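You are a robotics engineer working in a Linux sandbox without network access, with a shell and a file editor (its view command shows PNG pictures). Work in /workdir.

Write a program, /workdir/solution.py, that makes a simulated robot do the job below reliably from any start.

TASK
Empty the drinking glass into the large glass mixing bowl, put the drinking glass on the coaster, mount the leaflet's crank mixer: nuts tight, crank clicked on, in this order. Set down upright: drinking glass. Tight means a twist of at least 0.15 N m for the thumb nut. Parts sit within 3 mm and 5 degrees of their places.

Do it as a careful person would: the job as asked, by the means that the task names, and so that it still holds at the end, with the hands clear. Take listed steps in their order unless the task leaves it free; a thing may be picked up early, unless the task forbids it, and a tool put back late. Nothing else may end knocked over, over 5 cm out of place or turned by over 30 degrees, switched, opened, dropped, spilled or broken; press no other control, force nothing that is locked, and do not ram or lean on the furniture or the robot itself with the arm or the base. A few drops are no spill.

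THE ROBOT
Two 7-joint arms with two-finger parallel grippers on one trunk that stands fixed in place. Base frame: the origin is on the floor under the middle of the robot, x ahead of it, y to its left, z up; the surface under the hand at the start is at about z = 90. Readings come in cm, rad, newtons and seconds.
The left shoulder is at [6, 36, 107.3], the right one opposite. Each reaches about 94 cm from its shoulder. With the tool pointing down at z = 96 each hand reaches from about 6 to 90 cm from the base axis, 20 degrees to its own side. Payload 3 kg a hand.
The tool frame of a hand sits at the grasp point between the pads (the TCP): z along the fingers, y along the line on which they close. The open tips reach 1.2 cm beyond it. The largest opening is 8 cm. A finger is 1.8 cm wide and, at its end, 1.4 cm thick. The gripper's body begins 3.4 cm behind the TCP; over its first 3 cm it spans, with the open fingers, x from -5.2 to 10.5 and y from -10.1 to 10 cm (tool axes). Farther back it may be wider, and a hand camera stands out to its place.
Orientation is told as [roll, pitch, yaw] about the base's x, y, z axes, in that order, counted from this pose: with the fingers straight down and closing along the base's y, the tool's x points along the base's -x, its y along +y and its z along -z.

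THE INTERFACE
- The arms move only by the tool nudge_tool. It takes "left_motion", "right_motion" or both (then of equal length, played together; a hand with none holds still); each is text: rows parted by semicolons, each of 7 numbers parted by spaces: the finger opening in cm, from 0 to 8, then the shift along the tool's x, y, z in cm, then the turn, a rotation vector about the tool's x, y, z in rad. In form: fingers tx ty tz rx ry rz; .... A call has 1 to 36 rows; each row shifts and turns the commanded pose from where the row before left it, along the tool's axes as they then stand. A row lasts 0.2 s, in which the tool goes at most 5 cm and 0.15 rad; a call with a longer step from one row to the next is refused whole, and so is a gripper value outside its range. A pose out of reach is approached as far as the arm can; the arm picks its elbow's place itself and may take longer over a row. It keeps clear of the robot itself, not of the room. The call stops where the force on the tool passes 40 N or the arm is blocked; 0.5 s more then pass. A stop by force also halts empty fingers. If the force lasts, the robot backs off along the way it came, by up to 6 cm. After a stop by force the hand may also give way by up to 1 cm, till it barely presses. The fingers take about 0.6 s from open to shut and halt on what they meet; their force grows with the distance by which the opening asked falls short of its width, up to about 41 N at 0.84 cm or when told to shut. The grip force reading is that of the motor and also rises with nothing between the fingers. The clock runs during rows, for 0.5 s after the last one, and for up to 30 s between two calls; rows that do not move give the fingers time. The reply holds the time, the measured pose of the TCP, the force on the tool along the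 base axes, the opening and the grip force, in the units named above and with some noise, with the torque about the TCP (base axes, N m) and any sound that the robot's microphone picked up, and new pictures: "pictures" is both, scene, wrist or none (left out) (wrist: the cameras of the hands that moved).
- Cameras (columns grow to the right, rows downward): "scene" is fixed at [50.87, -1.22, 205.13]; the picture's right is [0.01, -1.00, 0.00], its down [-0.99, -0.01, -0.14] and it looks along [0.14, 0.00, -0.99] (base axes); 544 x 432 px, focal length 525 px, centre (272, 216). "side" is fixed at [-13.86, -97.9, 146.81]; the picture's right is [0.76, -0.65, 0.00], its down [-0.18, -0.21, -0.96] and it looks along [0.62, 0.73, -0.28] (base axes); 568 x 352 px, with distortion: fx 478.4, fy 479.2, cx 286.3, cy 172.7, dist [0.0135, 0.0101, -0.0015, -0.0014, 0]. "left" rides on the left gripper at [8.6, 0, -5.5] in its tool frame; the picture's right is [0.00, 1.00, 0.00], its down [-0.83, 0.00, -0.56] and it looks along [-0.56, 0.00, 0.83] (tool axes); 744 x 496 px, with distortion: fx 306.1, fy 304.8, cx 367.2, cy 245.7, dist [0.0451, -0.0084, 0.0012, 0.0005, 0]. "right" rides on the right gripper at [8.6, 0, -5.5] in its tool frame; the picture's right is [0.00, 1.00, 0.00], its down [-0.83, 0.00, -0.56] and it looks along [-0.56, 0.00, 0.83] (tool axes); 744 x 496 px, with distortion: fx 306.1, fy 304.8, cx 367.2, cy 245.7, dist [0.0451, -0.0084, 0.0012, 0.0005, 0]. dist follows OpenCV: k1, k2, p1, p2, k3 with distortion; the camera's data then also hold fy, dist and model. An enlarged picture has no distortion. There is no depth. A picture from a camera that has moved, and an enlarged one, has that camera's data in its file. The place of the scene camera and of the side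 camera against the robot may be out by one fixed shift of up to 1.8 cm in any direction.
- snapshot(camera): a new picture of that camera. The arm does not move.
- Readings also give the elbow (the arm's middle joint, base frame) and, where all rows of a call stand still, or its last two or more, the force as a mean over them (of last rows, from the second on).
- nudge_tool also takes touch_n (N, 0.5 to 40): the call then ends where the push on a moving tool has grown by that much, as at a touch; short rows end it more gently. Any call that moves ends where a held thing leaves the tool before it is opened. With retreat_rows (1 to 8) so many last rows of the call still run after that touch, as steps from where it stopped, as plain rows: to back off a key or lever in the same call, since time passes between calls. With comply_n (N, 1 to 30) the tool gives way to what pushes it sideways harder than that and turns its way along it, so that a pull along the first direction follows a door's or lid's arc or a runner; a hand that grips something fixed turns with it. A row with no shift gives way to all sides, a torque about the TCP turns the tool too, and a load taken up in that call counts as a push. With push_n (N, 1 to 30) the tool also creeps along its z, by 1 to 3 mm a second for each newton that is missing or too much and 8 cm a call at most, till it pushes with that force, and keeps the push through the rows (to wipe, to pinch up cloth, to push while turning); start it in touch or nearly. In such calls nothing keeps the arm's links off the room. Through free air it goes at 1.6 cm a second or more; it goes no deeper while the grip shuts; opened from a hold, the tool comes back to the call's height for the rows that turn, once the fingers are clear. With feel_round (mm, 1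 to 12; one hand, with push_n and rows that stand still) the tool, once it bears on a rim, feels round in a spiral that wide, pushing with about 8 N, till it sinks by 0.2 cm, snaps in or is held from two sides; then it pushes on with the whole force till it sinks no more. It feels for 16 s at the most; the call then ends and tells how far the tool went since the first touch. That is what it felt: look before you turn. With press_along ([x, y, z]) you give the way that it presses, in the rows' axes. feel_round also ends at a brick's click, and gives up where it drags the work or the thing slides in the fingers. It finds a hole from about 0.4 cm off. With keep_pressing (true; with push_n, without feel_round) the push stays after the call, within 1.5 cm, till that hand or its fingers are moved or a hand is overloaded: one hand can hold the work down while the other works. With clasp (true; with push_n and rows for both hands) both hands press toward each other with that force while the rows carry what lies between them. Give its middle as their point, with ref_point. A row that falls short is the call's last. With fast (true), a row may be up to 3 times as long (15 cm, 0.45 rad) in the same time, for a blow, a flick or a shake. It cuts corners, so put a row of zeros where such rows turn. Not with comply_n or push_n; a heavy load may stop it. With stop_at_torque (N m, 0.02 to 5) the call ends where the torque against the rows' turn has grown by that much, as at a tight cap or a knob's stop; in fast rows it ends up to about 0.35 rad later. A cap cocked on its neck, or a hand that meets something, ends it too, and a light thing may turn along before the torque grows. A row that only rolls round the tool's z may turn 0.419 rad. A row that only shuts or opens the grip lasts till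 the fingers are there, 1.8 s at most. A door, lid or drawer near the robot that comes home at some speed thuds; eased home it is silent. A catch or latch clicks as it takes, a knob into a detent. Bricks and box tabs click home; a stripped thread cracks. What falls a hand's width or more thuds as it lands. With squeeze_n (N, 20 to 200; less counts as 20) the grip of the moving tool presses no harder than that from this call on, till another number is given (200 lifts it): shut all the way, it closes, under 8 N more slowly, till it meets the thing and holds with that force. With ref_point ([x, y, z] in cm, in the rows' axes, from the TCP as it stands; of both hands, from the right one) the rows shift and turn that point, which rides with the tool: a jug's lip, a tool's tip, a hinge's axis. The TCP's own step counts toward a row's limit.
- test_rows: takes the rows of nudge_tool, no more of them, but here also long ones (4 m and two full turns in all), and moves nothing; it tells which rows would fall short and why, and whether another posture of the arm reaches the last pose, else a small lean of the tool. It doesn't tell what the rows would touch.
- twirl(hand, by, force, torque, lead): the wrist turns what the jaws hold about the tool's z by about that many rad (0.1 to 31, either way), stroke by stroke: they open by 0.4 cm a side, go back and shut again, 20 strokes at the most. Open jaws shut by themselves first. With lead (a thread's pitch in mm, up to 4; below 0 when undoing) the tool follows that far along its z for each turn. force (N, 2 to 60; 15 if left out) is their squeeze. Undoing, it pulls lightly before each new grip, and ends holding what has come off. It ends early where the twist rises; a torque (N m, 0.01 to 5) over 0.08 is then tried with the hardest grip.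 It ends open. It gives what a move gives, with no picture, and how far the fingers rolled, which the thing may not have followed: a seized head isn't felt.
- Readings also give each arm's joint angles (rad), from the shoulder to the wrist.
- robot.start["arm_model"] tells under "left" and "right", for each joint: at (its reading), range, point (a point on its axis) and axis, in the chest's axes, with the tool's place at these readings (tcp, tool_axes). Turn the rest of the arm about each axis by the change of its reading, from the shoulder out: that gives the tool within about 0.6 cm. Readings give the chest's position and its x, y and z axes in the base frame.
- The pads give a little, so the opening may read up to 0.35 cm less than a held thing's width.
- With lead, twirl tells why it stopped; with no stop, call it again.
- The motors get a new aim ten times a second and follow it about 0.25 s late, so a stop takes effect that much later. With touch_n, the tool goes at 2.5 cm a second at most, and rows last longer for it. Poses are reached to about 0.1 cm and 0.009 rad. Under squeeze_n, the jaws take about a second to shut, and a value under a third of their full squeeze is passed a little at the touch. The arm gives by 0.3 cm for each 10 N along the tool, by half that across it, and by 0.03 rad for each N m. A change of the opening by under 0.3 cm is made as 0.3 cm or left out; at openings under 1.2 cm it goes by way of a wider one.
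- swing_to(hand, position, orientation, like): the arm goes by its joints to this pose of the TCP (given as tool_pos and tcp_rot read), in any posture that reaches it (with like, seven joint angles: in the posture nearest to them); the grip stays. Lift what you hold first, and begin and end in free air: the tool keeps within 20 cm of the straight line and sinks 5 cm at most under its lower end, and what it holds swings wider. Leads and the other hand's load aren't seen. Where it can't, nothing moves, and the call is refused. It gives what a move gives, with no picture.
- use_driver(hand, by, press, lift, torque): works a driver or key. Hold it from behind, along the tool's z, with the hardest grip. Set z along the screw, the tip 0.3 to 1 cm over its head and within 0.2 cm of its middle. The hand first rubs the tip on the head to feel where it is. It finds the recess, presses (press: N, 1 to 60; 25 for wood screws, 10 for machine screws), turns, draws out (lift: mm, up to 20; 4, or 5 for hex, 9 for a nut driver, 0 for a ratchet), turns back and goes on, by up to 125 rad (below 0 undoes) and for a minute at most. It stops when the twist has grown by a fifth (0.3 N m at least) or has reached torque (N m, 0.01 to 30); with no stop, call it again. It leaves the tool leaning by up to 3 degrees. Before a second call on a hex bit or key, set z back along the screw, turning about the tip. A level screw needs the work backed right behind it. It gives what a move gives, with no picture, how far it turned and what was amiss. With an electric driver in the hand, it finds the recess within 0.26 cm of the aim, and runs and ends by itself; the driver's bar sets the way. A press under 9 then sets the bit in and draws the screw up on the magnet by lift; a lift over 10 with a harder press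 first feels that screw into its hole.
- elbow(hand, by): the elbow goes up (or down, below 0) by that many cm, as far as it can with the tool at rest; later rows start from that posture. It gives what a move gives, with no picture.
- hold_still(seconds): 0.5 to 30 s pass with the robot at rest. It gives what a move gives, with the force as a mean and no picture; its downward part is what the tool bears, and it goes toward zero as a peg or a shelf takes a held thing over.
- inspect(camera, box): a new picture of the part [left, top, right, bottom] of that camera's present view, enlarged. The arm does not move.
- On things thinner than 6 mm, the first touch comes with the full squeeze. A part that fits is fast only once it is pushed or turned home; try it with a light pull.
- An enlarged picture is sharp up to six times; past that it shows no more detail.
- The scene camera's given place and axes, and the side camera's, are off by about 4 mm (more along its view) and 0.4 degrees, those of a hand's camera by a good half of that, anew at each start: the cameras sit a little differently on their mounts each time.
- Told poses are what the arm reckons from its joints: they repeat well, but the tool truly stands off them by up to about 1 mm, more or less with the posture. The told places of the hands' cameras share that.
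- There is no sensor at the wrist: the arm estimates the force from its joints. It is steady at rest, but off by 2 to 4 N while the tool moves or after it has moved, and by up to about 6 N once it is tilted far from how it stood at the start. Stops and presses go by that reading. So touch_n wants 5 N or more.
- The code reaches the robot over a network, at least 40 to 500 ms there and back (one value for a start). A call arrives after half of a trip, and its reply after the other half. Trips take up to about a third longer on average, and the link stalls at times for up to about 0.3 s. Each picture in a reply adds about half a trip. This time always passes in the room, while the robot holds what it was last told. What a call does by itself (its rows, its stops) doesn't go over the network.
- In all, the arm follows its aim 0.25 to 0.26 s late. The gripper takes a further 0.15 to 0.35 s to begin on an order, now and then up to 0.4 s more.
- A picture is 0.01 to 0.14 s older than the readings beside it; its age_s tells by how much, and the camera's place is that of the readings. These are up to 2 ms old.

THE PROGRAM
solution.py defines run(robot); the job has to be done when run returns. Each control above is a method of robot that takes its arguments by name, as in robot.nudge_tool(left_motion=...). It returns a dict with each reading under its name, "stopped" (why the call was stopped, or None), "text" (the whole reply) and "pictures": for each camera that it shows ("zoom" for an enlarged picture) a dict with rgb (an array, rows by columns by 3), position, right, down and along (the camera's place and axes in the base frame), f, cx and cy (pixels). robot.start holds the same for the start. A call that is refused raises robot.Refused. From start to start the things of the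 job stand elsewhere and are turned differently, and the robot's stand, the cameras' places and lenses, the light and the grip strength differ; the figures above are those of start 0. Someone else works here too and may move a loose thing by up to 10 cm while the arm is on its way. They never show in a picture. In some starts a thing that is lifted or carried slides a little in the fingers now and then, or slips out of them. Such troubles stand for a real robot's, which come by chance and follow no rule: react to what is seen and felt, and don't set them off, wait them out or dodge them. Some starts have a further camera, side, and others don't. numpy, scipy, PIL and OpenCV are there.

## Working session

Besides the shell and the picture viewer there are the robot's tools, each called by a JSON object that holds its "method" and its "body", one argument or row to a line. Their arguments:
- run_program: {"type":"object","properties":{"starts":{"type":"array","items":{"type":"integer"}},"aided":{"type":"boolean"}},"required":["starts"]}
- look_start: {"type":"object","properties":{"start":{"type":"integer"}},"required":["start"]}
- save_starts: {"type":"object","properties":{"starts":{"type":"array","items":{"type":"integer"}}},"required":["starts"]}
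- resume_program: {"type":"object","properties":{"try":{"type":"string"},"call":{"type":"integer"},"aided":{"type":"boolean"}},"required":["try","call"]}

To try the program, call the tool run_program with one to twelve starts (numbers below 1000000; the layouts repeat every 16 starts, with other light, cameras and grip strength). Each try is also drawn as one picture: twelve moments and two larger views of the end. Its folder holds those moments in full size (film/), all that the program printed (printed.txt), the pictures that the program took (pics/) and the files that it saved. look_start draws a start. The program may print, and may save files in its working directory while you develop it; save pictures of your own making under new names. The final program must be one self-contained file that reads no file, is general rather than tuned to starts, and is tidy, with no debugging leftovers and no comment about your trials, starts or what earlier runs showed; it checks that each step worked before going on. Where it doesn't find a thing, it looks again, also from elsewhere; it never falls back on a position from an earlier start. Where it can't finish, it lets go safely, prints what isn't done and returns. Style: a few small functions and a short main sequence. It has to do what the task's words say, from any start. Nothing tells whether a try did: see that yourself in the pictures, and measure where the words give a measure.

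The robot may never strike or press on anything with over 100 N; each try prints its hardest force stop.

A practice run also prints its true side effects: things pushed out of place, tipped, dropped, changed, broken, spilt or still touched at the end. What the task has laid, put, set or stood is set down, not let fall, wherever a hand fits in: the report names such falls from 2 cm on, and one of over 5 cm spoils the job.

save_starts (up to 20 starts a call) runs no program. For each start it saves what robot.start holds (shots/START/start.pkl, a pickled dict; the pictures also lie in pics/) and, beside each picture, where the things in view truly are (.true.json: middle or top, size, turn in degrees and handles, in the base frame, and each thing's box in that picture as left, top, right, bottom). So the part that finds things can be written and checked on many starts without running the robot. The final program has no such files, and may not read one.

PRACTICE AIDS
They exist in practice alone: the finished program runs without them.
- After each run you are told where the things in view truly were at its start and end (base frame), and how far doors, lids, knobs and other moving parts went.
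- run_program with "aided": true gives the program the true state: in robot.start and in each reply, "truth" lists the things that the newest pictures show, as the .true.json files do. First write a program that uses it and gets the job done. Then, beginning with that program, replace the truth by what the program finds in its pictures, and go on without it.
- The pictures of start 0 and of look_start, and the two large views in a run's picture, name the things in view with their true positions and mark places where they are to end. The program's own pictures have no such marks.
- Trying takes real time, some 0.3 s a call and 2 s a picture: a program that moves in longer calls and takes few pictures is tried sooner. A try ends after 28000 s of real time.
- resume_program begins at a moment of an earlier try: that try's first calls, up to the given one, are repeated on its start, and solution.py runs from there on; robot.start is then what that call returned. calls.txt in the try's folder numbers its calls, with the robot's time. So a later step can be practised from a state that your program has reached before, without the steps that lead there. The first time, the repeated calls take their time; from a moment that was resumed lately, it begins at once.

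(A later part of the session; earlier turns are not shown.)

```bash
cd /workdir; ls; ls src dev; wc -l src/*.py; cat dev/lib.py; cat dev/pl3.py; cat dev/pl1.py
```

```text
dev
pics
runs
shots
solution.py
src
src_v1
start0
dev:
a.txt
b.txt
base.py
build.py
bz.py
cal1.pkl
cal1.py
cal2.py
cal3.py
cal4.py
cal5.py
cal6.py
cal7.py
cal8.py
clutter0.pkl
clutter8.pkl
det1.py
det2.py
dims.py
dims2.py
exp.py
fit1.py
gl.py
gl2.py
hooks.py
lay.py
lay2.py
lf.py
lg.sh
lib.py
mont.py
o1.txt
o2.txt
pl1.py
pl2.py
pl3.py
t1.py
t2.py
t3.py
t4.py
t5.py
t6.py
t7.py
t8.py
t9.py
things0.pkl
things1.pkl
things10.pkl
things11.pkl
things12.pkl
things13.pkl
things14.pkl
things15.pkl
things2.pkl
things3.pkl
things4.pkl
things5.pkl
things6.pkl
things7.pkl
things8.pkl
things9.pkl
top.py
util.py

src:
a_geo.py
b_shapes.py
c_vis.py
d_find.py
e_arm.py
f_plan.py
g_job.py
h_main.py
  164 src/a_geo.py
   76 src/b_shapes.py
  103 src/c_vis.py
  211 src/d_find.py
  122 src/e_arm.py
  234 src/f_plan.py
  338 src/g_job.py
  118 src/h_main.py
 1366 total
import glob, json, os, sys, time, pickle
SRC = ''.join(open(f).read() for f in sorted(glob.glob('/workdir/src/[a-z]_*.py')))
exec(compile(SRC, 'solution', 'exec'))
np.set_printoptions(precision=3, suppress=True, linewidth=200)
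def load(path):
    path = path.replace('.png', '').replace('.json', '')
    p = json.load(open(path + '.json'))
    p = {k: (np.array(v, float) if isinstance(v, list) else v) for k, v in p.items()}
    p['rgb'] = cv2.imread(path + '.png')[:, :, ::-1].copy()
    return p
def save(name, *ims, cols=None):
    cols = cols or len(ims)
    ims = [np.dstack([i] * 3) if i.ndim == 2 else i for i in ims]
    rows = [ims[i:i + cols] for i in range(0, len(ims), cols)]
    out = []
    for r in rows:
        h = max(i.shape[0] for i in r)
        out.append(np.hstack([np.pad(i, ((0, h - i.shape[0]), (0, 0), (0, 0))) for i in r]))
    w = max(i.shape[1] for i in out)
    cv2.imwrite('/workdir/pics/' + name + '.png', np.vstack([np.pad(i, ((0, 0), (0, w - i.shape[1]), (0, 0))) for i in out])[:, :, ::-1].astype(np.uint8))
def rundir(s): return glob.glob(f'/workdir/runs/00[56]_start{s}')[0]
def truth(s): return json.load(open(rundir(s) + '/truth.json'))
def rgb_of(view): return (np.exp(view.image) - 16).clip(0, 255).astype(np.uint8)
def overlay(view, items, k=1, im=None, spread=0.06, crop=None, hidden=False):
    if im is None: im = cv2.resize(rgb_of(view), None, fx=k, fy=k, interpolation=cv2.INTER_CUBIC)
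    allp = []
    for shape, pose in items:
        m = match_edges(shape, pose, view, spread)
        if hidden:
            for u in (view.project(apply(pose, shape.cloud)) + .5) * k - .5: cv2.circle(im, tuple((u * 16).astype(int)), 10, (0, 200, 255), -1, cv2.LINE_AA, 4)
        if not len(m): continue
        uv = (view.project(m[:, :3]) + .5) * k - .5; allp.append(uv)
        for u, r in zip(uv, m):
            ok = r[7] * np.exp(-.5 * (r[6] / max(spread, .08)) ** 2) > .4
            cv2.circle(im, tuple((u * 16).astype(int)), 14, (0, 255, 0) if ok else (255, 0, 255), -1, cv2.LINE_AA, 4)
    if crop and allp:
        u = np.vstack(allp); a = np.maximum(u.min(0) - crop, 0).astype(int); b = (u.max(0) + crop).astype(int)
        im = im[a[1]:b[1], a[0]:b[0]]
    return im
def fitto(im, w, h):
    k = min(w / im.shape[1], h / im.shape[0]); im = cv2.resize(im, None, fx=k, fy=k, interpolation=cv2.INTER_AREA)[:h, :w]
    return np.pad(im, ((0, h - im.shape[0]), (0, w - im.shape[1]), (0, 0)))
def mount_of(pic, tool):
    return inv(tool) @ View(pic).camera
def describe(T):
    return f"{place(T).round(2)} yaw {np.degrees(heading(T[:3,0])):.1f} z {T[:3,2].round(3)}"
MOUNT = np.eye(4); MOUNT[:3] = np.transpose([[0, 1, 0], unit(np.array([-0.827, 0, -0.562])), unit(np.array([-0.562, 0, 0.827])), [8.555, 0, -5.405]])
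def tool_of(pic): return View(pic).camera @ inv(MOUNT)
def calib(pics, B=np.eye(4)):
    V = [View(p, B @ inv(tool_of(p))) for p in pics]
    A, sc = max([fit(OPEN_PADS, shift(*V[0].camera[:3, 2] * d), V, [.5] * 3 + [.003] * 3, (.5, .25, .12, .06, .03), shift(*V[0].eye)) for d in (0, -.5, .5, -1, 1)], key=lambda f: f[1])
    return inv(A) @ B, sc
def view_of(pic, C, g=8):
    T = tool_of(pic); return View(pic, T @ C @ inv(T), [(fingers(g), T)])
_cache = {}
def dataset(s):
    """survey views and zoom views of a layout"""
    if s in _cache: return _cache[s]
    fs = sorted(glob.glob(rundir(s) + '/pics/*.png'))[5:]
    sv, zv = [], []
    B = {k[1]: about(place(M), turn(x[3:6])) for k, (M, x) in pickle.load(open('/workdir/dev/cal1.pkl', 'rb')).items() if k[0] == s and os.environ.get('ROT')}
    C = {side: calib([load(f) for f in fs if side in os.path.basename(f)], B.get(side, np.eye(4)))[0] for side in ('left', 'right')}
    for f in fs:
        b = os.path.basename(f)
        if 'left' in b: side = 'left'
        if 'right' in b: side = 'right'
        (zv if 'zoom' in b else sv).append(view_of(load(f), C[side]))
    _cache.clear(); _cache[s] = sv, zv
    return sv, zv
def shots(run):
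    """call number -> picture file"""
    d = glob.glob(f'/workdir/runs/{run}*')[0]
    calls = [int(l.split()[0]) for l in open(d + '/calls.txt') if l.split()[-1] in ('snapshot', 'inspect')]
    fs = [f for f in sorted(glob.glob(d + '/pics/*.png')) if not os.path.basename(f).startswith('000')]
    return dict(zip(calls[::-1], fs[::-1]))
from pl1 import *
def make(n):
    c = Cell(Fake(n)); c.arms = parked(n); c.things, c.clutter, c.places = scene(n)
    return c
def skew(g): return np.degrees(np.arcsin(abs(g.pose[2, 1])))
if __name__ == '__main__':
  for n in map(int, sys.argv[1:]):
    c = make(n); out = []
    for kind in ('glass', 'bridge', 'beater', 'beater', 'gearbox', 'nut', 'nut', 'crank'):
        loose = [p for p in c.all(kind) if not p.base]; t0 = time.time()
        try:
            part, plan = c.plan(loose); txt = gd(c.room(part), part, plan) + f' m{plan.grasp.use} sk{skew(plan.grasp):.0f}' + (f' PUSH{plan.push.round(0)}' if plan.push is not None else '')
        except Trouble: part, txt = loose[0], 'NONE'
        seat = c.seats(kind)[0]; part.pose, part.base = seat.base.pose @ seat.poses[0], seat.base
        if kind in ('beater', 'crank') or 'g1.' not in txt or ' m2' not in txt: out.append(f'{kind[:3]}: {txt} {time.time() - t0:.0f}s')
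    print(n, ' | '.join(out), flush=True)
from lib import *
class Fake:
    def __init__(s, n): s.start = pickle.load(open(f'/workdir/shots/{n}/start.pkl', 'rb'))
    def test_rows(s, **k): return {'text': ''}
def parked(n):
    arms = [Arm(Fake(n), side) for side in ('left', 'right')]
    for a in arms:
        for P in between(a.pose, a.park, 5, .2): a.joints = a.solve(P, a.joints)
        a.pose = a.park
    return arms
def scene(n):
    th = [Thing(*t) for t in pickle.load(open(f'/workdir/dev/things{n}.pkl', 'rb'))]
    for t in th: t.settle(th)
    f = f'/workdir/dev/clutter{n}.pkl'
    if not os.path.exists(f): pickle.dump(find_clutter(dataset(n)[0], th), open(f, 'wb'))
    return th, *pickle.load(open(f, 'rb'))
def gd(room, part, r):
    if not r: return 'NONE'
    g = r.grasp; T = part.pose @ g.pose
    return f"{r.arm.side[0]} w{g.width} c{g.cost:.1f} t{np.degrees(np.arccos(-T[2,2])):.0f} y{np.degrees(heading(-T[:3,0])):.0f} g{room.hand_gap(T, g.opening):.1f}"
```

```bash
cd /workdir; cat src/a_geo.py src/b_shapes.py
```

```text
"""Pours the glass into the bowl, sets it on the coaster and mounts the crank mixer.

Lengths are in cm and angles in rad. A pose is a 4 x 4 matrix in the base frame.
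Things are found by fitting their shapes to the pictures of the hand cameras.
"""
from collections import namedtuple
from functools import lru_cache
from itertools import accumulate, product

import cv2
import numpy as np
from numpy import cos, pi, radians, sin
from numpy.linalg import inv, norm
from scipy.spatial import ConvexHull, cKDTree

TABLE = 90.0
X, Y, Z = np.eye(3)


class Trouble(Exception):
    """A step did not work."""


# ---------------------------------------------------------------- poses

def turn(axis, angle=1.0):
    pose = np.eye(4)
    pose[:3, :3] = cv2.Rodrigues(np.asarray(axis, float) * angle)[0]
    return pose


def shift(x=0.0, y=0.0, z=0.0):
    pose = np.eye(4)
    pose[:3, 3] = x, y, z
    return pose


def frame(axes, origin):
    return np.r_[np.transpose([*axes, origin]), [[0, 0, 0, 1]]]


def about(point, pose):
    return shift(*point) @ pose @ shift(*-np.asarray(point, float))


def apply(pose, points):
    return np.asarray(points, float) @ pose[:3, :3].T + pose[:3, 3]


def place(pose):
    return pose[:3, 3]


def rotvec(pose, start=np.eye(4)):
    return cv2.Rodrigues(pose[:3, :3] @ start[:3, :3].T)[0].ravel()


def heading(vector):
    return np.arctan2(vector[1], vector[0])


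def unit(vectors):
    return vectors / (norm(vectors, axis=-1, keepdims=True) + 1e-12)


def tool_pose(position, yaw=0.0, pitch=0.0, roll=0.0):
    return shift(*position) @ turn(Z, yaw) @ turn(Y, pitch) @ turn(X, roll) @ turn(Y, pi)


def between(start, end, step, angle):
    """Poses on the straight way from start (left out) to end."""
    way, spin = place(end) - place(start), rotvec(end, start)
    count = int(max(norm(way) / step, norm(spin) / angle)) + 1
    return [shift(*way * t) @ about(place(start), turn(spin, t)) @ start for t in np.arange(1, count + 1) / count]


# ---------------------------------------------------------------- shapes

def circle(radius, z, x=0.0, y=0.0, count=24, start=0.0, end=2 * pi):
    angles = np.linspace(start, end, count, endpoint=end - start < 6)
    return np.c_[x + radius * cos(angles), y + radius * sin(angles), np.full(count, z)]


def lathe(*profile, x=0.0, y=0.0, count=24):
    return np.vstack([circle(radius, z, x, y, count) for radius, z in profile])


def box(xs, ys, zs):
    xs, ys, zs = [(-v, v) if np.isscalar(v) else v for v in (xs, ys, zs)]
    return np.array(list(product(xs, ys, zs)), float)


def hull_edges(points, spacing):
    """Face planes of a convex piece, and samples of its edges: point, tangent, both normals, length."""
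    hull = ConvexHull(points)
    samples = []
    for face, corners in enumerate(hull.simplices):
        for k, other in enumerate(hull.neighbors[face]):
            first, second = hull.equations[[face, other], :3]
            if face < other and first @ second < 0.99999:
                a, b = points[np.delete(corners, k)]
                count = int(norm(b - a) / spacing) + 1
                samples += [[*a + (b - a) * (i + 0.5) / count, *unit(b - a), *first, *second, norm(b - a) / count]
                            for i in range(count)]
    return np.unique(hull.equations.round(5), axis=0), np.array(samples)


def loop_edges(loop, normal=Z):
    """Samples of a closed line on a face."""
    sides = np.roll(loop, -1, 0) - loop
    normals = np.tile(normal, (len(loop), 2))
    return np.c_[loop + sides / 2, unit(sides), normals, norm(sides, axis=1)]


PLAIN, DARK, RED, RIM, HIDDEN = range(5)


class Shape:
    """Convex pieces and lines on them, each with its tone, and further points that are in the way."""

    def __init__(self, pieces=(), lines=(), bulk=(), spacing=0.3):
        self.solids, samples, tones, sharp = [], [np.zeros((0, 13))], [], []
        for tone, points in pieces:
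            planes, edges = hull_edges(points, spacing)
            middle = points.mean(0)
            self.solids.append((planes, middle, norm(points - middle, axis=1).max()))
            samples.append(edges)
            tones += [tone] * len(edges)
            sharp += list((edges[:, 6:9] * edges[:, 9:12]).sum(1) < 0.75)
        for tone, loop in lines:
            samples.append(loop_edges(loop))
            tones += [tone] * len(loop)
            sharp += [True] * len(loop)
        self.edges, self.tones, self.sharp = np.vstack(samples), np.array(tones), np.array(sharp, bool)
        self.corners = np.vstack([*[points for _, points in pieces], *bulk])
        cloud = np.vstack([self.edges[:, :3], *bulk])
        self.cloud = cloud[np.unique((cloud / 0.45).round(), axis=0, return_index=True)[1]]

    def distance(self, points, reach):
        """How near the points come to the pieces, up to reach."""
        for planes, middle, radius in self.solids:
            near = points[((points - middle) ** 2).sum(1) < (radius + reach) ** 2]
            if len(near):
                reach = min(reach, (near @ planes[:, :3].T + planes[:, 3]).max(1).min())
        return reach

    def hides(self, points, eye, swell=-0.03):
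        """Which of the points lie behind a piece, as seen from eye."""
        hidden = np.zeros(len(points), bool)
        rays = points - eye
        for planes, middle, radius in self.solids:
            near = norm(np.cross(unit(rays), middle - eye), axis=1) < radius + 1
            slope = rays[near] @ planes[:, :3].T + 1e-9
            meet = (swell - planes[:, 3] - planes[:, :3] @ eye) / slope
            hidden[near] |= np.where(slope < 0, meet, 0).max(1) < np.where(slope > 0, meet, 1).min(1).clip(None, 1)
        return hidden

    def outline(self, eye):
        """Indices of the edge samples seen from eye, and which of them lie on the silhouette."""
        rays = eye - self.edges[:, :3]
        first, second = (rays * self.edges[:, 6:9]).sum(1) > 0, (rays * self.edges[:, 9:12]).sum(1) > 0
        seen = np.flatnonzero(((first != second) | (first & self.sharp) | (self.tones == RIM)) & (self.tones != HIDDEN))
        seen = seen[~self.hides(self.edges[seen, :3], eye)]
        return seen, (first != second)[seen]


def both_ends(items):
    return items + [(tone, points * [-1, -1, 1]) for tone, points in items]


def arc_piece(inner, outer, low, high, start, end):
    return np.vstack([circle(r, z, count=3, start=start, end=end) for r in (inner, outer) for z in (low, high)])


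def bowl_shape(radius, height):
    wall = [circle(radius * np.interp(z / height, [0, 0.15, 0.3, 0.5, 0.75, 1], [0.45, 0.62, 0.75, 0.87, 0.96, 1]), z,
                   count=120) for z in np.linspace(0, height, 14)]
    return Shape(lines=[(RIM, circle(radius - 0.2, height - 0.15, count=120))], bulk=wall)


def board_shape(length, width, *pieces):
    top = list(product(np.arange(-length / 2, length / 2, 0.8), np.arange(-width / 2, width / 2, 0.8), [0.8]))
    return Shape([(PLAIN, box(length / 2, width / 2, (0, 0.8))), *pieces], bulk=[top], spacing=0.5)


def leaflet_shape():
    """A leaning sheet, known by its edges and by the first and the last of its pictures."""
    face = shift(-9.65) @ turn(Y, -pi / 3)
    prints = [circle(4.2, 0, 6.9, -15.1, 40), circle(4.45, 0, 0, 15.1, 40) * [0.78, 1, 1] + 19.5 * X]
    sheet = list(product(np.linspace(0, 30.6, 36), np.linspace(-21, 21, 50), [0]))
    return Shape([(PLAIN, apply(face, box((0.4, 30.6), 21, (-0.1, 0))))], [(PLAIN, apply(face, loop)) for loop in prints * 2],
                 [apply(face, sheet)], spacing=1)


STUD, HOLE = 8.2, 2.15

SHAPES = {
    'bridge': Shape(both_ends([(PLAIN, lathe((0.9, 0), (0.9, 0.6), x=STUD)),
                               (PLAIN, lathe((0.3, 0.6), (0.3, 2.65), (0.2, 2.8), x=STUD, count=12)),
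                               *[(HIDDEN, arc_piece(10.4, 12.2, -2.2, -0.4, a, a + 0.18)) for a in (-0.36, -0.18, 0, 0.18)]])
                    + [(PLAIN, box(10.8, 2.4, (-1, 0)))],
                    both_ends([(PLAIN, circle(1.575, 0, HOLE, count=36))])),
    'gearbox': Shape([(RED, box(9.6, 2, (0, 0.4))), (RED, np.r_[box(4.04, 2.07, (0.4, 2.65)), box(3.82, 1.85, (2.97, 2.97))]),
                      (PLAIN, lathe((1.1, 3), (1.1, 3.28))), (PLAIN, lathe((0.49, 3.28), (0.49, 4.55), (0.38, 4.7)))],
                     both_ends([(PLAIN, circle(0.39, 0.4, STUD, count=16))])),
    'beater': Shape([(DARK, lathe((1.88, 0), (1.88, 0.4))), (DARK, lathe((1.5, 0), (1.5, -0.85), (1.2, -1.4))),
                     (PLAIN, lathe((0.7, 0.4), (0.7, 1.85), (0.45, 2.1), count=16)),
                     (PLAIN, lathe((0.25, -1.4), (0.25, -3.85), count=12)),
                     (PLAIN, lathe((0.25, -3.85), (1.05, -5.5), (1.35, -6.9), (1.35, -8.1), (0.88, -9.2), (0.1, -9.6), count=16))]),
    'nut': Shape([(DARK, lathe((1.33, 0.62), (1.33, 1.48), (1.24, 1.6))), (HIDDEN, lathe((0.7, 0), (0.7, 0.62), count=12))],
                 [(PLAIN, circle(0.32, 1.6, count=12))] * 3),
    'crank': Shape([(PLAIN, lathe((1.1, 0), (1.1, 1.9))), (PLAIN, box((0.85, 6.25), 0.65, (0, 1.1))),
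                    (DARK, lathe((0.65, 1.1), (1.2, 3.3), (1.2, 4.05), (0.8, 4.6), x=5.6))]),
    'glass': Shape([(HIDDEN, lathe((3, 0), (4.06, 10.6)))], [(RIM, circle(4.0, 10.8, count=72))]),
    'bowl': bowl_shape(11.4, 10.3),
    'side bowl': bowl_shape(9.9, 9.0),
    'coaster': Shape([(PLAIN, lathe((4.8, 0), (4.8, 0.6), count=48))]),
    'mixer board': board_shape(34, 23, (PLAIN, box((3.8, 15.8), (-8.4, -4), (10.7, 11.2))),
                               *[(PLAIN, box(0.27, 0.27, (0.8, 10.7)) + (9.8 + x, y - 6.2, 0))
                                 for x, y in product((-5.7, 5.7), (-1.9, 1.9))]),
    'crank board': board_shape(13, 15, *[(PLAIN, lathe((0.25, 0.8), (0.25, 1.6), x=-3.5, y=y, count=8)) for y in (-3.5, 3.5)]),
    'leaflet': leaflet_shape(),
}

PALM = Shape([(HIDDEN, points) for points in (
    np.r_[box(1.8, 9.6, (-3.4, -3.4)), box(2.1, 10.2, (-4.4, -10.7))], box((-5.2, -2), 1.6, (-8.4, -4.4)),
    box((7.3, 10.9), 1.3, (-8.6, -4.9)), np.r_[box((2, 4), 0.8, (-10.7, -9)), box((8, 9), 0.8, (-8.6, -7))],
    lathe((4.6, -9.5), (4.6, -17), count=12), box(3, 9.5, (-16, -10.7)))], spacing=2)


@lru_cache
def fingers(opening):
    pad = box(0.9, (0, 1.35), (-0.6, 1.2))
    shank = np.r_[box(0.9, (0.7, 1.35), (-0.6, -0.6)), box(1.05, (0.7, 2.45), (-2.2, -3.4))]
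    return Shape(both_ends([(HIDDEN, points + Y * opening / 2) for points in (pad, shank)]), spacing=2)


# The dark sides of the open pads that face the camera, without their ragged inner edges.
OPEN_PADS = Shape([(DARK, box((0.89, 0.9), (4.2 * side, 4.87 * side), (-0.56, 0.92))) for side in (1, -1)], spacing=0.05)
OPEN_PADS.tones[abs(OPEN_PADS.edges[:, 1]) < 4.25] = HIDDEN
```

```bash
cd /workdir; cat src/c_vis.py src/d_find.py
```

```text
# ---------------------------------------------------------------- pictures

class View:
    """A picture with its camera's pose and the things that may hide others in it."""

    def __init__(self, picture, correction=np.eye(4), screens=()):
        self.camera = correction @ frame([picture[key] for key in ('right', 'down', 'along')], picture['position'])
        self.eye = place(self.camera)
        self.focal = np.array([picture['f'], picture.get('fy', picture['f'])])
        self.centre = np.array([picture['cx'], picture['cy']]) - 0.5
        self.lens = picture.get('dist', np.zeros(5))
        self.image = np.log(picture['rgb'].astype(np.float32) + 16)
        self.screens, self.layers = list(screens), {}

    def project(self, points):
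        local = (points - self.eye) @ self.camera[:3, :3]
        x, y = np.moveaxis((local[..., :2] / np.maximum(local[..., 2:], 0.1)).clip(-2, 2), -1, 0)
        k1, k2, p1, p2, _ = self.lens
        r2 = x * x + y * y
        scale = 1 + k1 * r2 + k2 * r2 * r2 + 2 * (p1 * y + p2 * x)
        return (np.stack([x * scale + p2 * r2, y * scale + p1 * r2], -1) * self.focal + self.centre).astype(np.float32)

    def sees(self, points, screens=()):
        pixels = self.project(points)
        seen = ((pixels > 2) & (pixels < np.array(self.image.shape[1::-1]) - 3)).all(1)
        for shape, pose in [*self.screens, *screens]:
            seen[seen] = ~shape.hides(apply(inv(pose), points[seen]), apply(inv(pose), self.eye), 0.06)
        return seen

    def sample(self, pixels, level=0):
        """The log colours at the pixels, blurred over some 2 ** (level / 2) of them."""
        if level not in self.layers:
            self.layers[level] = cv2.GaussianBlur(self.image, None, 0.7 * 2 ** (level / 2))
        return cv2.remap(self.layers[level], pixels, None, cv2.INTER_LINEAR, borderMode=cv2.BORDER_REPLICATE)


OFFSETS = np.arange(-13, 14)


def match_edges(shape, pose, view, spread, screens=()):
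    """For each edge sample in view: its place, the direction across it, how far off the
    picture shows an edge, that edge's strength (0 to 1) and the length that the sample stands for."""
    index, on_outline = shape.outline(apply(inv(pose), view.eye))
    seen = view.sees(apply(pose, shape.edges[index, :3]), screens)
    edges, tones, on_outline = shape.edges[index[seen]], shape.tones[index[seen]], on_outline[seen]
    if len(edges) < 3:
        return np.zeros((0, 9))
    points, tangents = apply(pose, edges[:, :3]), edges[:, 3:6] @ pose[:3, :3].T
    rays = points - view.eye
    across = np.cross(unit(rays), tangents)
    lengths = edges[:, 12] * norm(across, axis=1)
    across = unit(across) * np.sign((across * ((edges[:, 6:9] + edges[:, 9:12]) @ pose[:3, :3].T)).sum(1) + 1e-9)[:, None]
    pixel = np.median(rays @ view.camera[:3, 2]) / view.focal[0]
    step = max(spread / 4, 0.6 * pixel, 0.05 * (tones == RIM).any())
    lines = points[:, None] + OFFSETS[:, None] * step * across[:, None]
    level = int(max(0, 2 * np.log2(step / pixel / 0.7)))
    slide = 2 * step * tangents[:, None]
    before, after = view.sample(view.project(lines - slide), level), view.sample(view.project(lines + slide), level)
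    colours = (before + after + view.sample(view.project(lines), level)) / 3
    change = colours[:, 4:] - colours[:, :-4]
    tone = np.where(on_outline | (tones == RIM), tones, PLAIN)[:, None]
    ridge = cv2.blur(colours.mean(2), (3, 1))
    ridge = cv2.morphologyEx(ridge, cv2.MORPH_BLACKHAT, np.ones((1, int(0.45 / step) * 2 + 3)))[:, 2:-2]
    response = np.select([tone == DARK, tone == RED, tone == RIM],
                         [change.mean(2), change[..., 1] - change[..., 0], cv2.blur(ridge, (int(0.15 / step) * 2 + 1, 1))],
                         norm(change, axis=2) / 1.7)
    left, middle, right = response[:, :-2], response[:, 1:-1], response[:, 2:]
    contrast = (middle - 0.5 * norm(after - before, axis=2)[:, 3:-3] / 1.7).clip(0)
    strength = np.where((middle > left) & (middle >= right), contrast ** 2, 0)
    strength /= strength + np.where(tone == PLAIN, 0.07, 0.2) ** 2
    offsets = step * (OFFSETS[3:-3] + ((left - right) / (2 * (left + right - 2 * middle) - 1e-9)).clip(-0.5, 0.5))
    best = np.arange(len(points)), (strength * np.exp(-0.5 * (offsets / (6 * step)) ** 2)).argmax(1)
    return np.c_[points, across, offsets[best], strength[best], lengths]


def support(matches, tolerance):
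    """The share of a shape's visible edges that the pictures bear out."""
    agree = matches[:, 7] * np.exp(-0.5 * (matches[:, 6] / tolerance) ** 2)
    return agree @ matches[:, 8] / (matches[:, 8].sum() + 2)


def fit(shape, guess, views, doubt, spreads=(0.5, 0.25, 0.12, 0.06), axes=None, screens=()):
    """The pose near guess that suits the views best, and its support.

    doubt: how far guess may be off along and about the axes (the base's, if none are given)."""
    axes = shift(*place(guess)) if axes is None else axes
    change, pose = np.zeros(6), guess
    for spread in np.repeat(spreads, 2):
        matches = np.vstack([match_edges(shape, pose, view, spread, screens) for view in views])
        points, across = apply(inv(axes), matches[:, :3]), matches[:, 3:6] @ axes[:3, :3]
        slopes, step = np.c_[across, np.cross(points - change[:3], across)], np.zeros(6)
        for _ in range(4):
            left = matches[:, 6] - slopes @ step
            weights = matches[:, 7] * matches[:, 8] / (1 + (left / spread * 1.5) ** 2) ** 2 / spread ** 2
            prior = np.asarray(doubt, float) ** -2
            step = np.linalg.solve((slopes.T * weights) @ slopes + np.diag(prior),
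                                   (slopes.T * weights) @ matches[:, 6] - prior * change)
        change = change + step
        pose = axes @ shift(*change[:3]) @ turn(change[3:]) @ inv(axes) @ guess
    matches[:, 6] -= slopes @ step
    return pose, support(matches, max(spreads[-1], 0.08))


# ---------------------------------------------------------------- finding things

CELL = 0.3
GRID = np.stack(np.meshgrid(np.arange(26, 116, CELL), np.arange(-72, 72, CELL), indexing='ij'), -1)


def stands_out(colours, size, how):
    return cv2.morphologyEx(colours.mean(2), how, np.ones((int(size / CELL) | 1,) * 2))


CUES = {
    'dark': lambda c: stands_out(c, 6, cv2.MORPH_BLACKHAT) * 2.5 - 0.8,
    'line': lambda c: stands_out(c, 1.2, cv2.MORPH_BLACKHAT) * 5 - 0.2,
    'faint line': lambda c: stands_out(c, 1.2, cv2.MORPH_BLACKHAT) * 16 - 0.5,
    'busy': lambda c: stands_out(c, 1.6, cv2.MORPH_GRADIENT) * 12 - 1.6,
    'white': lambda c: c.mean(2) * 1.5 + 0.3,
    'red': lambda c: (c @ [1, -1, 0] - abs(c @ [0, 1, -1])) * 2.5,
    'tan': lambda c: c @ [2.5, 0, -2.5],
    'green': lambda c: np.where(abs(c @ [1, 0, -1]) < 0.3, c @ [-8, 16, -8] + 0.2, 0),
}


def overhead(views, z, cue):
    """A map of how strongly the views show a cue at height z."""
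    points = np.dstack([GRID, np.full(GRID.shape[:2], z)])
    coarse = points[2::4, 2::4]
    total, count = 0, 0.5
    for view in views:
        seen = view.sees(coarse.reshape(-1, 3)).reshape(coarse.shape[:2]) & (norm(coarse - view.eye, axis=2) < 62)
        seen = cv2.resize(seen.astype(np.float32), GRID.shape[1::-1]) > 0.99
        colours = view.sample(view.project(points), 1)
        total = total + seen * CUES[cue](colours - np.median(colours[seen][::7], axis=0)).clip(0, 1)
        count = count + seen
    return (total / count).astype(np.float32)


def peaks(chart, size, count, least=0.1):
    """Poses on the table where a map looks like a ring or disc (outer, inner radius) or a bar ([length, width])."""
    bar = isinstance(size, list)
    span = np.arange(-(reach := int((norm(size) / 2 if bar else size[0]) / CELL) + 6), reach + 1) * CELL
    x, y = np.meshgrid(span, span, indexing='ij')
    yaws = np.linspace(0, pi, int(size[0] * max(1, 2 / size[1])), endpoint=False) if bar else [0.0]
    scores = []
    for yaw in yaws:
        if bar:
            out = np.maximum(abs(x * cos(yaw) + y * sin(yaw)) - size[0] / 2, abs(y * cos(yaw) - x * sin(yaw)) - size[1] / 2)
        else:
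            out = np.maximum(np.hypot(x, y) - size[0], size[1] - np.hypot(x, y))
        inside, around = (out <= 0) & (out > -2.5), (out > 0.3) & (out < 1.5)
        scores.append(cv2.filter2D(chart, -1, (inside / inside.sum() - around / around.sum()).astype(np.float32)))
    best, found = np.max(scores, 0), []
    while len(found) < count and best.max() > least:
        at = np.unravel_index(best.argmax(), best.shape)
        found.append(shift(*GRID[at], TABLE) @ turn(Z, yaws[int(np.argmax([score[at] for score in scores]))]))
        best[norm(GRID - GRID[at], axis=2) < max(2, 0.3 * size[0])] = 0
    return found


ROUND = ('beater', 'nut', 'glass', 'bowl', 'side bowl', 'coaster')
MATS = {'mixer board': 0.8, 'crank board': 0.8, 'coaster': 0.6}


class Thing:
    """base: the thing on which it has been seated, if any."""

    def __init__(self, kind, pose, score=1.0):
        self.kind, self.shape, self.pose, self.score = kind, SHAPES[kind], pose, score
        self.base, self.tight = None, False

    def settle(self, things):
        """Lets the thing rest on the table or a mat, and gives a lying beater a level y axis."""
        if self.kind != 'beater' and self.pose[2, 2] > 0.994:
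            self.pose = shift(*self.at) @ turn(Z, heading(self.pose[:3, 0]))
        points = apply(self.pose, self.shape.corners)
        heights = points[:, 2] - TABLE
        for mat in [thing for thing in things if thing.kind in MATS and self.kind not in MATS]:
            heights -= MATS[mat.kind] * (abs(apply(inv(mat.pose), points)[:, :2]) < mat.shape.corners.max(0)[:2]).all(1)
        if abs(heights.min()) < 0.7 and not self.hangs:
            self.pose = shift(z=-heights.min()) @ self.pose
        if self.kind == 'beater' and not self.hangs:
            self.pose = self.pose @ turn(Z, heading(-self.pose[2]))

    def refit(self, views, doubt, screens, axes=None, guess=None):
        """The pose near the known one that suits the views, and its support. A round thing keeps its spin."""
        guess = self.pose if guess is None else guess
        pose, score = fit(self.shape, guess, views, doubt, axes=axes, screens=screens)
        return pose @ turn(Z, rotvec(inv(pose) @ guess)[2] * (self.kind in ROUND)), score

    def distance(self, pose):
        """How far the thing is from a pose, at its farthest corner."""
        return norm(apply(self.pose, self.shape.corners) - apply(pose, self.shape.corners), axis=1).max()

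    @property
    def hangs(self):
        return self.kind == 'beater' and self.pose[2, 2] > 0.7

    @property
    def at(self):
        return place(self.pose)

    @property
    def middle(self):
        return apply(self.pose, self.shape.cloud.mean(0))


def all_ways(pose, count):
    return [turn(Z, angle) @ pose for angle in np.arange(count) * 2 * pi / count]


# For each kind: the cue that shows it, at what height and size, the number of places to try,
# the poses that it may have there, and how far it may then be off in height and in tilt.
LOOKS = {
    'bowl': [('line', 10.2, (11.5, 10.9), 2, [shift()], 0.15, 0.003)],
    'side bowl': [('line', 8.9, (10, 9.4), 4, [shift()], 0.15, 0.003)],
    'leaflet': [('faint line', 0, [42, 1], 8, [turn(Z, -pi / 2) @ shift(9.65, y) for y in range(-13, 14)], 0.1, 0.003)],
    'mixer board': [('green', 0.8, [34, 23], 3, all_ways(shift(), 2), 0.1, 0.003)],
    'crank board': [('green', 0.8, [15, 13], 4, all_ways(shift(), 4), 0.1, 0.003)],
    'bridge': [('white', 3, [21.6, 4.8], 5, [shift(x, 0, 2.8) for x in range(-5, 6)], 0.5, 0.03)],
    'gearbox': [('red', 1.3, [19.2, 4], 3, [shift(z=0.6)], 0.5, 0.03)],
    'glass': [('line', 10.8, (4.25, 3.7), 4, [shift(z=0.2)], 0.3, 0.003)],
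    'coaster': [('tan', 0.6, (4.8, 0), 4, [shift()], 0.1, 0.003)],
    'beater': [('dark', 1.9, (1.5, 0), 14, all_ways(shift(z=2.3) @ turn(Y, 1.5) @ shift(z=0.55), 16), 0.5, 0.1),
               ('dark', 11.2, (1.9, 0), 8, [shift(z=11.2), shift(z=10.4)], 0.5, 0.2)],
    'crank': [('dark', 1.9, (1.5, 0), 14, all_ways(shift(-5.6, 0, 0.7), 18)
               + all_ways(shift(z=1.9) @ turn(X, 1.43) @ shift(-5.6, 0, -3), 18)
               + all_ways(shift(z=1.9) @ turn(X, -1.43) @ shift(-5.6, 0, -3), 18), 0.4, 0.08)],
    'nut': [('dark', 1.9, (1.5, 0), 14, [shift(z=0.6)], 0.5, 0.02)],
}


OPAQUE = ('leaflet', 'mixer board', 'bridge', 'gearbox')


def screens_of(things):
    return [(thing.shape, thing.pose) for thing in things if thing.kind in OPAQUE]


def best_views(views, point, count, screens):
    clear = [view for view in views if view.sees(point + np.eye(3) + 0.3 * Z, screens).all()]
    return sorted(clear, key=lambda view: norm(view.eye - point))[:count]


def candidates(kind, views, known, spots):
    """Fits of a kind at the places where its cue shows. spots keeps the places found for each cue."""
    shape, screens, rough = SHAPES[kind], screens_of(known), []
    for cue, z, size, count, poses, rise, tilt in LOOKS[kind]:
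        if (key := (cue, z, str(size))) not in spots:
            spots[key] = peaks(overhead(views, TABLE + z, cue), size, count, 0.2 if cue == 'dark' else 0.02)
        for spot in spots[key]:
            near = best_views(views, place(spot) + z * Z, 5, screens if cue == 'dark' else ())
            if len(near) < 2:
                continue
            guesses = sorted([spot @ pose for pose in poses], key=lambda guess: -support(np.vstack(
                [match_edges(shape, guess, view, 0.3) for view in near[:2]]), 0.3))
            doubt = [1.5, 1.5, rise, tilt, tilt, 0.2]
            rough += [(*fit(shape, guess, near[:3], doubt, (0.7, 0.35), screens=screens), near, doubt)
                      for guess in guesses[:3]]
    rough = [trial for trial in sorted(rough, key=lambda trial: -trial[1])
             if np.mean([view.sees(apply(trial[0], shape.edges[::5, :3]), screens) for view in trial[2]]) > 0.25]
    return [Thing(kind, *fit(shape, pose, near, doubt, (0.3, 0.2, 0.12), screens=screens))
            for pose, _, near, doubt in rough[:12 if kind == 'beater' else 6]]


# The kinds in the order of search, with how many of each there are and the support that a find needs.
SOUGHT = [{'bowl': (1, 0.25), 'side bowl': (2, 0.22)}, {'leaflet': (1, 0.3)}, {'mixer board': (1, 0.35)},
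          {'crank board': (1, 0.4)}, {'bridge': (1, 0.45)}, {'gearbox': (1, 0.38)}, {'coaster': (1, 0.35)},
          {'glass': (1, 0.3)}, {'crank': (1, 0.4), 'nut': (2, 0.36), 'beater': (2, 0.25)}]


def needed(kind):
    return next(group[kind][1] for group in SOUGHT if kind in group)


def doubt_of(thing):
    """How far a thing may be off its known pose, along and about the base's axes."""
    tilt = LOOKS[thing.kind][0][-1] if thing.kind in ('beater', 'crank') else 0.004
    return [0.6, 0.6, 0.2 if thing.kind in ('beater', 'crank') else 0.08, tilt, tilt, 0.1]


def overlap(one, other):
    points = apply(inv(other.pose) @ one.pose, one.shape.edges[::3, :3])
    if one.kind == other.kind or 'bowl' in one.kind and 'bowl' in other.kind:
        return norm(one.middle - other.middle) < (2 if one.kind in ('nut', 'beater') else 10)
    return other.kind not in MATS and other.shape.distance(points, 0) < -0.4


def find_things(views, known):
    """The known things and all others that the views show."""
    things, spots = list(known), {}
    for group in SOUGHT:
        lacking = lambda kind: sum(thing.kind == kind for thing in things) < group[kind][0]
        finds = [thing for kind in filter(lacking, group) for thing in candidates(kind, views, things, spots)]
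        for thing in sorted(finds, key=lambda find: -find.score):
            if lacking(thing.kind) and thing.score > group[thing.kind][1] and not any(overlap(thing, other) for other in things):
                thing.settle(things)
                things.append(thing)
    return things


def find_clutter(views, things):
    """The spots of the table on which something else lies, and places where it is bare."""
    busy = GRID[::3, ::3][overhead(views, TABLE + 1, 'busy')[::3, ::3] > 0.55]
    unknown = busy[cKDTree(busy).query(busy, 8)[0][:, -1] < 2]
    for thing in things:
        distances = cKDTree(apply(thing.pose, thing.shape.cloud)[:, :2]).query(unknown)[0]
        unknown = unknown[distances > (2 if 'board' in thing.kind else 6)]
    taken = cKDTree(np.vstack([busy, *[apply(thing.pose, thing.shape.cloud)[:, :2] for thing in things]]))
    places = np.array(list(product(range(35, 56, 4), range(-32, 33, 4))))
    return unknown, places[taken.query(places)[0] > 9]
```

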